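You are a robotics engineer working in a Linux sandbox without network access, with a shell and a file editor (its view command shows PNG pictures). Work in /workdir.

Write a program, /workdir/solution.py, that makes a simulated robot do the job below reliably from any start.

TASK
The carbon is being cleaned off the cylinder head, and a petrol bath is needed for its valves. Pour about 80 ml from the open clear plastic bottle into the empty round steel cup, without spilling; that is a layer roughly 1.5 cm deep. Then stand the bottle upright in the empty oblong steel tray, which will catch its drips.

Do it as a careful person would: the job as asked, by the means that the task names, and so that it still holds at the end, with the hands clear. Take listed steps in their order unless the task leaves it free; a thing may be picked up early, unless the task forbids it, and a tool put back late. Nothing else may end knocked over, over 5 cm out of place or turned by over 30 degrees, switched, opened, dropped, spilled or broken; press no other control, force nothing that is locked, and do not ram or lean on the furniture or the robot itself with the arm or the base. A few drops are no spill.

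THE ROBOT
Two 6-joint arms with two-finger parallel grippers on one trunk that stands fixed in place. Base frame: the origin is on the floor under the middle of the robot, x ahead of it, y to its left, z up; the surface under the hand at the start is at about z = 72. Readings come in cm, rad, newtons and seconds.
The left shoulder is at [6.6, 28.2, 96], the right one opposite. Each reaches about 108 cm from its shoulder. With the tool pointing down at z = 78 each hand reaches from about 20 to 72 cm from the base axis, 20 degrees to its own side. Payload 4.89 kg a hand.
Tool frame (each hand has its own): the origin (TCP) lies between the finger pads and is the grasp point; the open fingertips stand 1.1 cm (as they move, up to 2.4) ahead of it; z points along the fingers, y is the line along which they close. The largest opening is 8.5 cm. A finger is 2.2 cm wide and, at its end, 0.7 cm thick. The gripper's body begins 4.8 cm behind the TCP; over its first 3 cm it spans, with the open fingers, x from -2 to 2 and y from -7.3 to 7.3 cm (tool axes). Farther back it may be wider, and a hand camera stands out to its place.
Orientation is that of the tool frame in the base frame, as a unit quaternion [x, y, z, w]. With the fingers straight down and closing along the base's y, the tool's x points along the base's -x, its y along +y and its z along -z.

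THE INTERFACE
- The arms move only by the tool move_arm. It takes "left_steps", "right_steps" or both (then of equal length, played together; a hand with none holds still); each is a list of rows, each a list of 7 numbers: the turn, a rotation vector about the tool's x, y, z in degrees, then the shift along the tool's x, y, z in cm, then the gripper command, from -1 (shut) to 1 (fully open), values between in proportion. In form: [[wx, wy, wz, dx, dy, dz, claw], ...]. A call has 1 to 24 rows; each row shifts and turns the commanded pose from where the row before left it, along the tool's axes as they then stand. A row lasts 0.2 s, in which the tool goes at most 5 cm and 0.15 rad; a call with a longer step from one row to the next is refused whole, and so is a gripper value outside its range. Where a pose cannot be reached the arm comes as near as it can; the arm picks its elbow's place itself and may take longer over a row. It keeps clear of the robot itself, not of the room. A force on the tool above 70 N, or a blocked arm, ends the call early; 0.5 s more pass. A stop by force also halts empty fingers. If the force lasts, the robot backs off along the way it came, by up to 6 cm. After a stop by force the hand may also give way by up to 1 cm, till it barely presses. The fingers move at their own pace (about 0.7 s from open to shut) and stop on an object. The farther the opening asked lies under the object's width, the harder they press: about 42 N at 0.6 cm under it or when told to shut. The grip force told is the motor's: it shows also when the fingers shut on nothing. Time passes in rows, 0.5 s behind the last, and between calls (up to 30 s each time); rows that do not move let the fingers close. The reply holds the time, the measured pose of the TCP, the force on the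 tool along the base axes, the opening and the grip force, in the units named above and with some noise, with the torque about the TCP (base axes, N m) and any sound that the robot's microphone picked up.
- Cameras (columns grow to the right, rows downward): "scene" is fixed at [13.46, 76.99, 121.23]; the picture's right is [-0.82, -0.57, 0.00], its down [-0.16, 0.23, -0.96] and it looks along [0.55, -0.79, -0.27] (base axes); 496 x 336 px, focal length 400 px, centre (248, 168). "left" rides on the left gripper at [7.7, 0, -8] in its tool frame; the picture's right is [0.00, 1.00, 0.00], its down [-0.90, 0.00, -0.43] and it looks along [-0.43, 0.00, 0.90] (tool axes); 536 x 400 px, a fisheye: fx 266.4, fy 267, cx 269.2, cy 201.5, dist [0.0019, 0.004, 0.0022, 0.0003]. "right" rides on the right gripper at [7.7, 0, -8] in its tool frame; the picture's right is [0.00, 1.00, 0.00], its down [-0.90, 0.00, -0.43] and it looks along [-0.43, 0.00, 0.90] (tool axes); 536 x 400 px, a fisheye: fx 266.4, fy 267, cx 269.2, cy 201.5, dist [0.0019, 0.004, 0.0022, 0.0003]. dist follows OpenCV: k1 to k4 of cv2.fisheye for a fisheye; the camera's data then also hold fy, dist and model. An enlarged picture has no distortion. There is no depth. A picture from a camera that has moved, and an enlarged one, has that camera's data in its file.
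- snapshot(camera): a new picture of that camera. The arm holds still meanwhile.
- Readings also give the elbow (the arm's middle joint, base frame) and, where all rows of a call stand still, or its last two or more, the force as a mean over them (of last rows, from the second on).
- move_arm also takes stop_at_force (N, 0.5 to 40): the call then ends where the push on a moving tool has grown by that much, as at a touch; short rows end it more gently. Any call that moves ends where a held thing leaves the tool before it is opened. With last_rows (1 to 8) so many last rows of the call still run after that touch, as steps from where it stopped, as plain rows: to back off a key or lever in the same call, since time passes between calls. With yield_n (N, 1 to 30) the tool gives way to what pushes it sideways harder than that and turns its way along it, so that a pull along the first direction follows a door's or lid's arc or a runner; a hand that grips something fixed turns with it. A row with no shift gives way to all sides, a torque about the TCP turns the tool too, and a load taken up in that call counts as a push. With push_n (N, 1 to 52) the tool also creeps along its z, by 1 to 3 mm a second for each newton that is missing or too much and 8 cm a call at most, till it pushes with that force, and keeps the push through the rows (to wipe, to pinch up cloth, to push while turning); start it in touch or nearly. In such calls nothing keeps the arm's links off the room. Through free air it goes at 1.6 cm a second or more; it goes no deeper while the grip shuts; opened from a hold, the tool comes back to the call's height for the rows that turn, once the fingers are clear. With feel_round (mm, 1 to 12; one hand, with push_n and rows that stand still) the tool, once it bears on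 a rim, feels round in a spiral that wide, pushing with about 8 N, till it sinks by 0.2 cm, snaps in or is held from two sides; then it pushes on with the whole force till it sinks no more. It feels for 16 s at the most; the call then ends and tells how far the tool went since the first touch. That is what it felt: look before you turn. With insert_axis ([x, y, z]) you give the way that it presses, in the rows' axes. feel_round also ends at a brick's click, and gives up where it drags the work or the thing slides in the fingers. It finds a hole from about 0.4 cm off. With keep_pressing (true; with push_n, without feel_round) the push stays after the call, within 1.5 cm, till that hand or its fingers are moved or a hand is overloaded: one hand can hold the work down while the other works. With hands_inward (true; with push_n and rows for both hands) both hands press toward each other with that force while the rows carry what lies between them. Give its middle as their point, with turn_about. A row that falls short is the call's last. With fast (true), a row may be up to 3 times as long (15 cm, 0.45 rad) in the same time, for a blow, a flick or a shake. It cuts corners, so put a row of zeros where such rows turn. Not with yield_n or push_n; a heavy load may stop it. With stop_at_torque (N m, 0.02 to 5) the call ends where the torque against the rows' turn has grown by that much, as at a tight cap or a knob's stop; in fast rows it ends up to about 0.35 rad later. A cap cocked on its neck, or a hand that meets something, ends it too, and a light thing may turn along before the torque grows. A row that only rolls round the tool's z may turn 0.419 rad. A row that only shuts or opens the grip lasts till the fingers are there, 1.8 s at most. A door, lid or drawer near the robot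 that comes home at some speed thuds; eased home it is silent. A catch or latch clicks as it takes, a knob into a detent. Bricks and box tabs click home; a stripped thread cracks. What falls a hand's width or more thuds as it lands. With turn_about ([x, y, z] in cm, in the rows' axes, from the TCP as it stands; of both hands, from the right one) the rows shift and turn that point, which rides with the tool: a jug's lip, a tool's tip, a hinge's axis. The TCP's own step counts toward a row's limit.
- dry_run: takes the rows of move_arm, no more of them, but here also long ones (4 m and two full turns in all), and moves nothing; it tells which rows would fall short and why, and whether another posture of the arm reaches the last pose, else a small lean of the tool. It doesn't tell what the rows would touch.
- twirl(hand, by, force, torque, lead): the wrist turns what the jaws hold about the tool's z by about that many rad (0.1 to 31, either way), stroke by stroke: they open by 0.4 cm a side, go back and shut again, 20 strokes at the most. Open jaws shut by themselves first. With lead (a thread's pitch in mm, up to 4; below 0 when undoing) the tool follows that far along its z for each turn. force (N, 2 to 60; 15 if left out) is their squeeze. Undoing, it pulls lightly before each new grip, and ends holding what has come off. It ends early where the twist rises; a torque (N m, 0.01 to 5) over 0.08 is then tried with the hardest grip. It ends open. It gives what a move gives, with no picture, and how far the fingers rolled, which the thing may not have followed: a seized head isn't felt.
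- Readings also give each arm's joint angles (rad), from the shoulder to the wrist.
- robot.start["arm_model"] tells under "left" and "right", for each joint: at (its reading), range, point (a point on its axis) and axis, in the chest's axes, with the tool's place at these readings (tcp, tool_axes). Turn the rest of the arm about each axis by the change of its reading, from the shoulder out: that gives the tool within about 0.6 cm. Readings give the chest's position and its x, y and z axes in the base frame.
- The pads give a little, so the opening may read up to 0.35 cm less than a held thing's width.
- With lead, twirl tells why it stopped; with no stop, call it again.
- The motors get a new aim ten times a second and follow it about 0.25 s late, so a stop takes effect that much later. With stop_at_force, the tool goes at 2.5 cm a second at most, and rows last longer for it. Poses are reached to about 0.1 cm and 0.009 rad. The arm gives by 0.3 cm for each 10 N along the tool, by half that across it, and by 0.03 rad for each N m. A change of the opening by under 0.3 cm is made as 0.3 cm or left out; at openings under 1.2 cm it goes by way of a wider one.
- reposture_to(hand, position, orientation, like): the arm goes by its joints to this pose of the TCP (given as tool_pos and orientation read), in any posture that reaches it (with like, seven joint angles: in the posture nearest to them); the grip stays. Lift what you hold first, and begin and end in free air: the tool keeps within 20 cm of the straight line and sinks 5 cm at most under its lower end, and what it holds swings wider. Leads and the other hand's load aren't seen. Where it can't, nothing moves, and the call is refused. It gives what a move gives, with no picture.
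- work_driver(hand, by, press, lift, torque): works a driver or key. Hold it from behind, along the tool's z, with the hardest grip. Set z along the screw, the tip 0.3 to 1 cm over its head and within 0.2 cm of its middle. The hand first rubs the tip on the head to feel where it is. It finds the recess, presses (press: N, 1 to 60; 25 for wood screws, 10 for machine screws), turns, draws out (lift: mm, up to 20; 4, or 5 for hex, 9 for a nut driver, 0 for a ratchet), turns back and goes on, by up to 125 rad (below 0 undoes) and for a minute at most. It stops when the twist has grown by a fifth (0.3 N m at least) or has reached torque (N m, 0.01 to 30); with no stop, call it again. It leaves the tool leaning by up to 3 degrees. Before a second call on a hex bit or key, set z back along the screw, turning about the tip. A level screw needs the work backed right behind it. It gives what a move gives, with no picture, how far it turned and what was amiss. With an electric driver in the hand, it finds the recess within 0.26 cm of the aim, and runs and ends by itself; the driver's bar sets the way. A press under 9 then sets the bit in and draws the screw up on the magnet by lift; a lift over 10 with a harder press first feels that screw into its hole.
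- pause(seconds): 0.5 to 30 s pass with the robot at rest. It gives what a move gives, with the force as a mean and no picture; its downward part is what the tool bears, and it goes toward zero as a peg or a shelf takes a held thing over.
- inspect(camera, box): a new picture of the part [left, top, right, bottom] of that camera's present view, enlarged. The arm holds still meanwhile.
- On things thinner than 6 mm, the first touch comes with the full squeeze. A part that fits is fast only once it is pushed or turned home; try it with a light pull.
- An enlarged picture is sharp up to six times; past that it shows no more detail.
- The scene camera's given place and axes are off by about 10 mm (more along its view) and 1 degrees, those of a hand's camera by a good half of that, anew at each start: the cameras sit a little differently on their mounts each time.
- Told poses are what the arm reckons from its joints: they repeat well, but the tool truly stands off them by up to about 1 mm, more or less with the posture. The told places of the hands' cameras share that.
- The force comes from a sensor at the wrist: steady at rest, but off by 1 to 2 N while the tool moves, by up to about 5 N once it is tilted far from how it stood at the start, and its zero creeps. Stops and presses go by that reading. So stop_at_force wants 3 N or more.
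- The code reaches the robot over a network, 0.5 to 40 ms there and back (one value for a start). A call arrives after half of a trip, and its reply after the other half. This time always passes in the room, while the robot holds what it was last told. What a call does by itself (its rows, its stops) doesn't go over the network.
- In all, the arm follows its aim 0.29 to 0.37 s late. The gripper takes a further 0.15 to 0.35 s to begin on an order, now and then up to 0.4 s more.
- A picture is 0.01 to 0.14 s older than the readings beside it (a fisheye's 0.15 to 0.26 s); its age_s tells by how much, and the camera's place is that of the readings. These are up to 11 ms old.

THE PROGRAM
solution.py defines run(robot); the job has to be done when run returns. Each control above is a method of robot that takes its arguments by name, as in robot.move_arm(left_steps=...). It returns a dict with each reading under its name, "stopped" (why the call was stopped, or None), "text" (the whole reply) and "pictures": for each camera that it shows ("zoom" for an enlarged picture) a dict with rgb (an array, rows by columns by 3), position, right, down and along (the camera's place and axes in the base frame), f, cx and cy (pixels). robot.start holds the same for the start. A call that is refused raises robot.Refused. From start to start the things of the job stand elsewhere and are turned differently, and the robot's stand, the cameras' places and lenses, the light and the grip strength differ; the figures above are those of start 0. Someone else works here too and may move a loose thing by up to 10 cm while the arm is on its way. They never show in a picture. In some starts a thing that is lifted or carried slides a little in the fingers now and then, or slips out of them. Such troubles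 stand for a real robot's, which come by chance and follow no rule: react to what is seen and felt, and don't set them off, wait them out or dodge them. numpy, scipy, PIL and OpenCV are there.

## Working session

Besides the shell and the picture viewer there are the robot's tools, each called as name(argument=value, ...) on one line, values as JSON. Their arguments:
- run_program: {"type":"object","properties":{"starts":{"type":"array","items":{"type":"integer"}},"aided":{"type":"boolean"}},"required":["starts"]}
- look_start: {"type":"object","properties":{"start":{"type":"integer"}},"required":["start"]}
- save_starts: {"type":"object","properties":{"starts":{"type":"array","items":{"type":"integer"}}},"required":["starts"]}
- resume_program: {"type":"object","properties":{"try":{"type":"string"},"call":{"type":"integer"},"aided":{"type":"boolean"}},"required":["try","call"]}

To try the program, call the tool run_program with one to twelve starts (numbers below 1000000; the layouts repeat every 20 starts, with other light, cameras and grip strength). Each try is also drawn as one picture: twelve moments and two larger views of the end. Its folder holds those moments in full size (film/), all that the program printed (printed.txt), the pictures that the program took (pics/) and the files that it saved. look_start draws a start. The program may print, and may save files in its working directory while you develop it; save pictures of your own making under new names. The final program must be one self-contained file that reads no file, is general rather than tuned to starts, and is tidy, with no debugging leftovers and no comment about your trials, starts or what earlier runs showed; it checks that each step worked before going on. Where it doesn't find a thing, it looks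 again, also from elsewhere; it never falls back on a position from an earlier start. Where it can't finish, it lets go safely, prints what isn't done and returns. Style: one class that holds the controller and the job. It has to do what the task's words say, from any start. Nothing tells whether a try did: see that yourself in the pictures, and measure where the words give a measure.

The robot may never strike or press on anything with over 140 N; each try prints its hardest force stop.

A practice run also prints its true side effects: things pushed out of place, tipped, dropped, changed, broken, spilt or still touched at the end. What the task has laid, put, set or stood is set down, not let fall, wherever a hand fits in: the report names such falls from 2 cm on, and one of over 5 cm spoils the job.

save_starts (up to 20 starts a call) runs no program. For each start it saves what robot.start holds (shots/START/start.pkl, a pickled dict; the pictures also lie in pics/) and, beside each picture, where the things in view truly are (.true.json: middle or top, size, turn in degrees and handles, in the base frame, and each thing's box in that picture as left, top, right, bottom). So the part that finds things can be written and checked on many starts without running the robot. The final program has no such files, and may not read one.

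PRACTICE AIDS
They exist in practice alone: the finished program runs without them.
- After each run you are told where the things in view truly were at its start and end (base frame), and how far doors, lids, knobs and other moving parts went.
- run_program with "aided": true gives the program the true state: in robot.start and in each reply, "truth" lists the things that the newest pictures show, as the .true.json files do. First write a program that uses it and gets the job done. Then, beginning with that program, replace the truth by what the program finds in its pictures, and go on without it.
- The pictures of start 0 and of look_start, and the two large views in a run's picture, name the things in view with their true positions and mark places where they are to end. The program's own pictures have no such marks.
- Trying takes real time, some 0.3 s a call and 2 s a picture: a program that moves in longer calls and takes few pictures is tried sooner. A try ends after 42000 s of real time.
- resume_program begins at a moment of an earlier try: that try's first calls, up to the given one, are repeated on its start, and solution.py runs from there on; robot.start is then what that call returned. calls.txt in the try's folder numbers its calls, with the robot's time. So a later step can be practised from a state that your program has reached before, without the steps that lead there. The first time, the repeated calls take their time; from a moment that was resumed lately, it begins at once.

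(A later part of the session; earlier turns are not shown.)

View /tmp/cups.png

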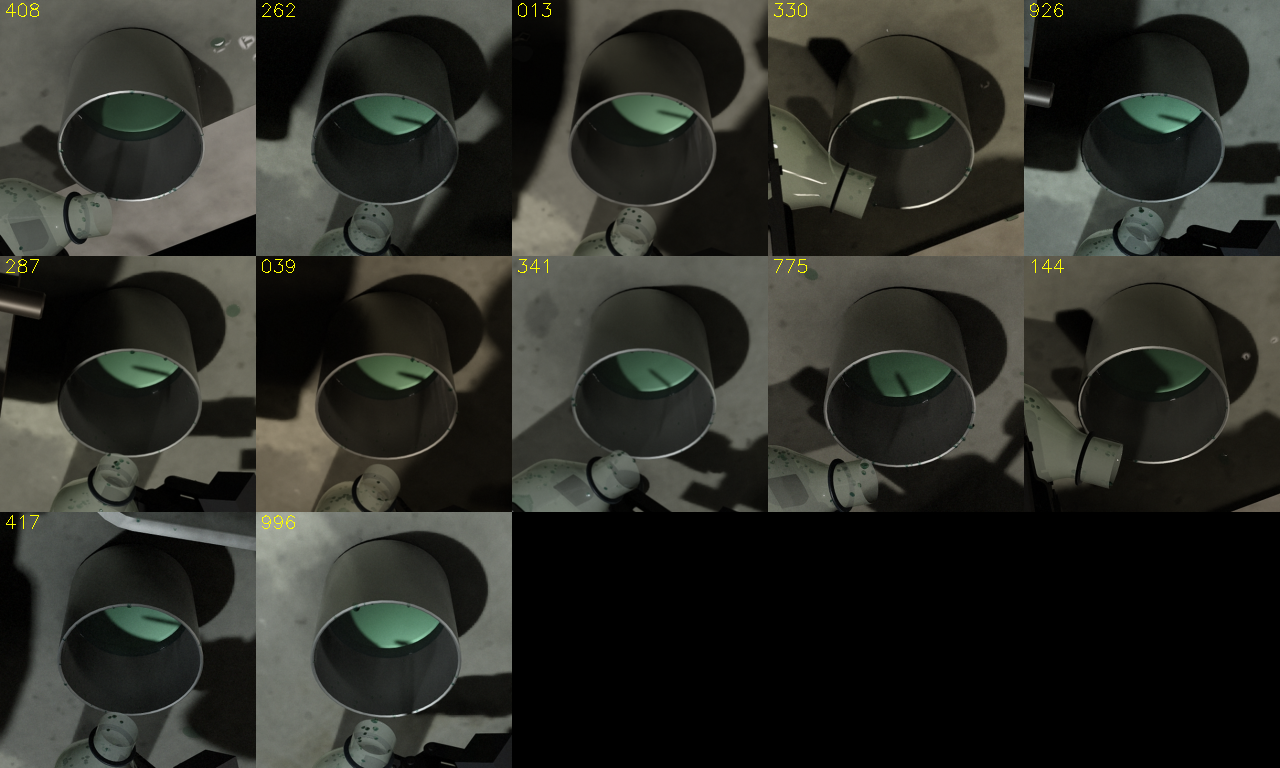

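View /tmp/ends.png

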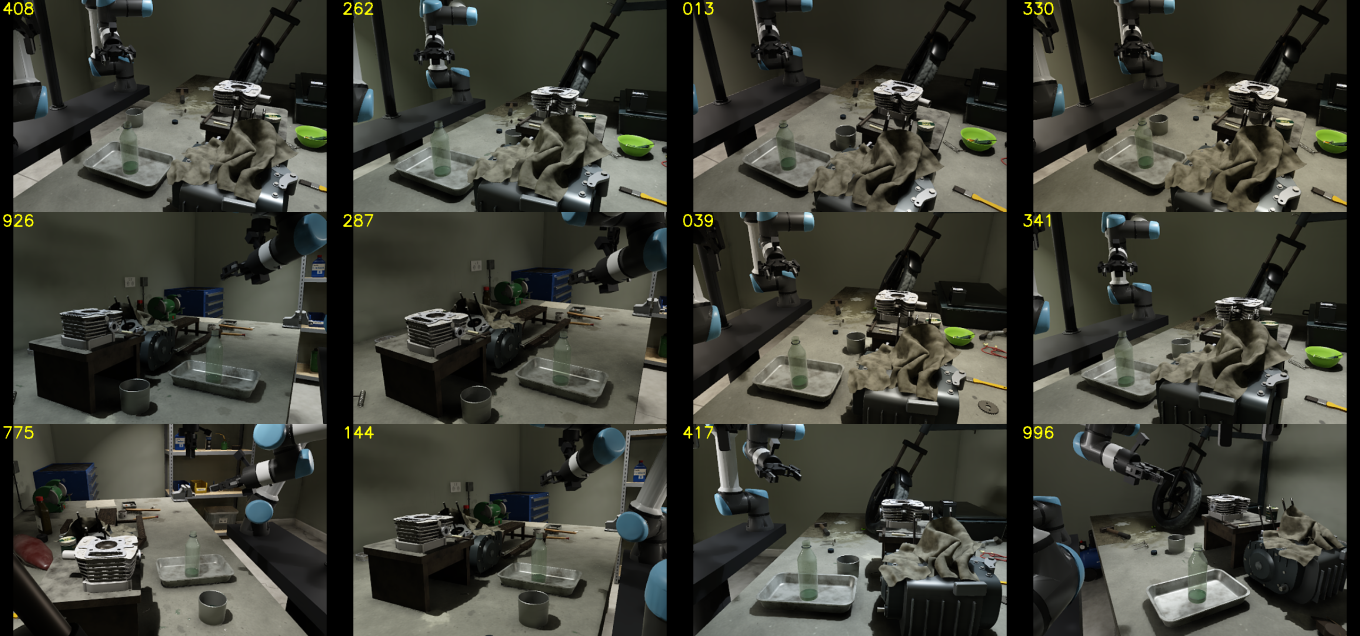

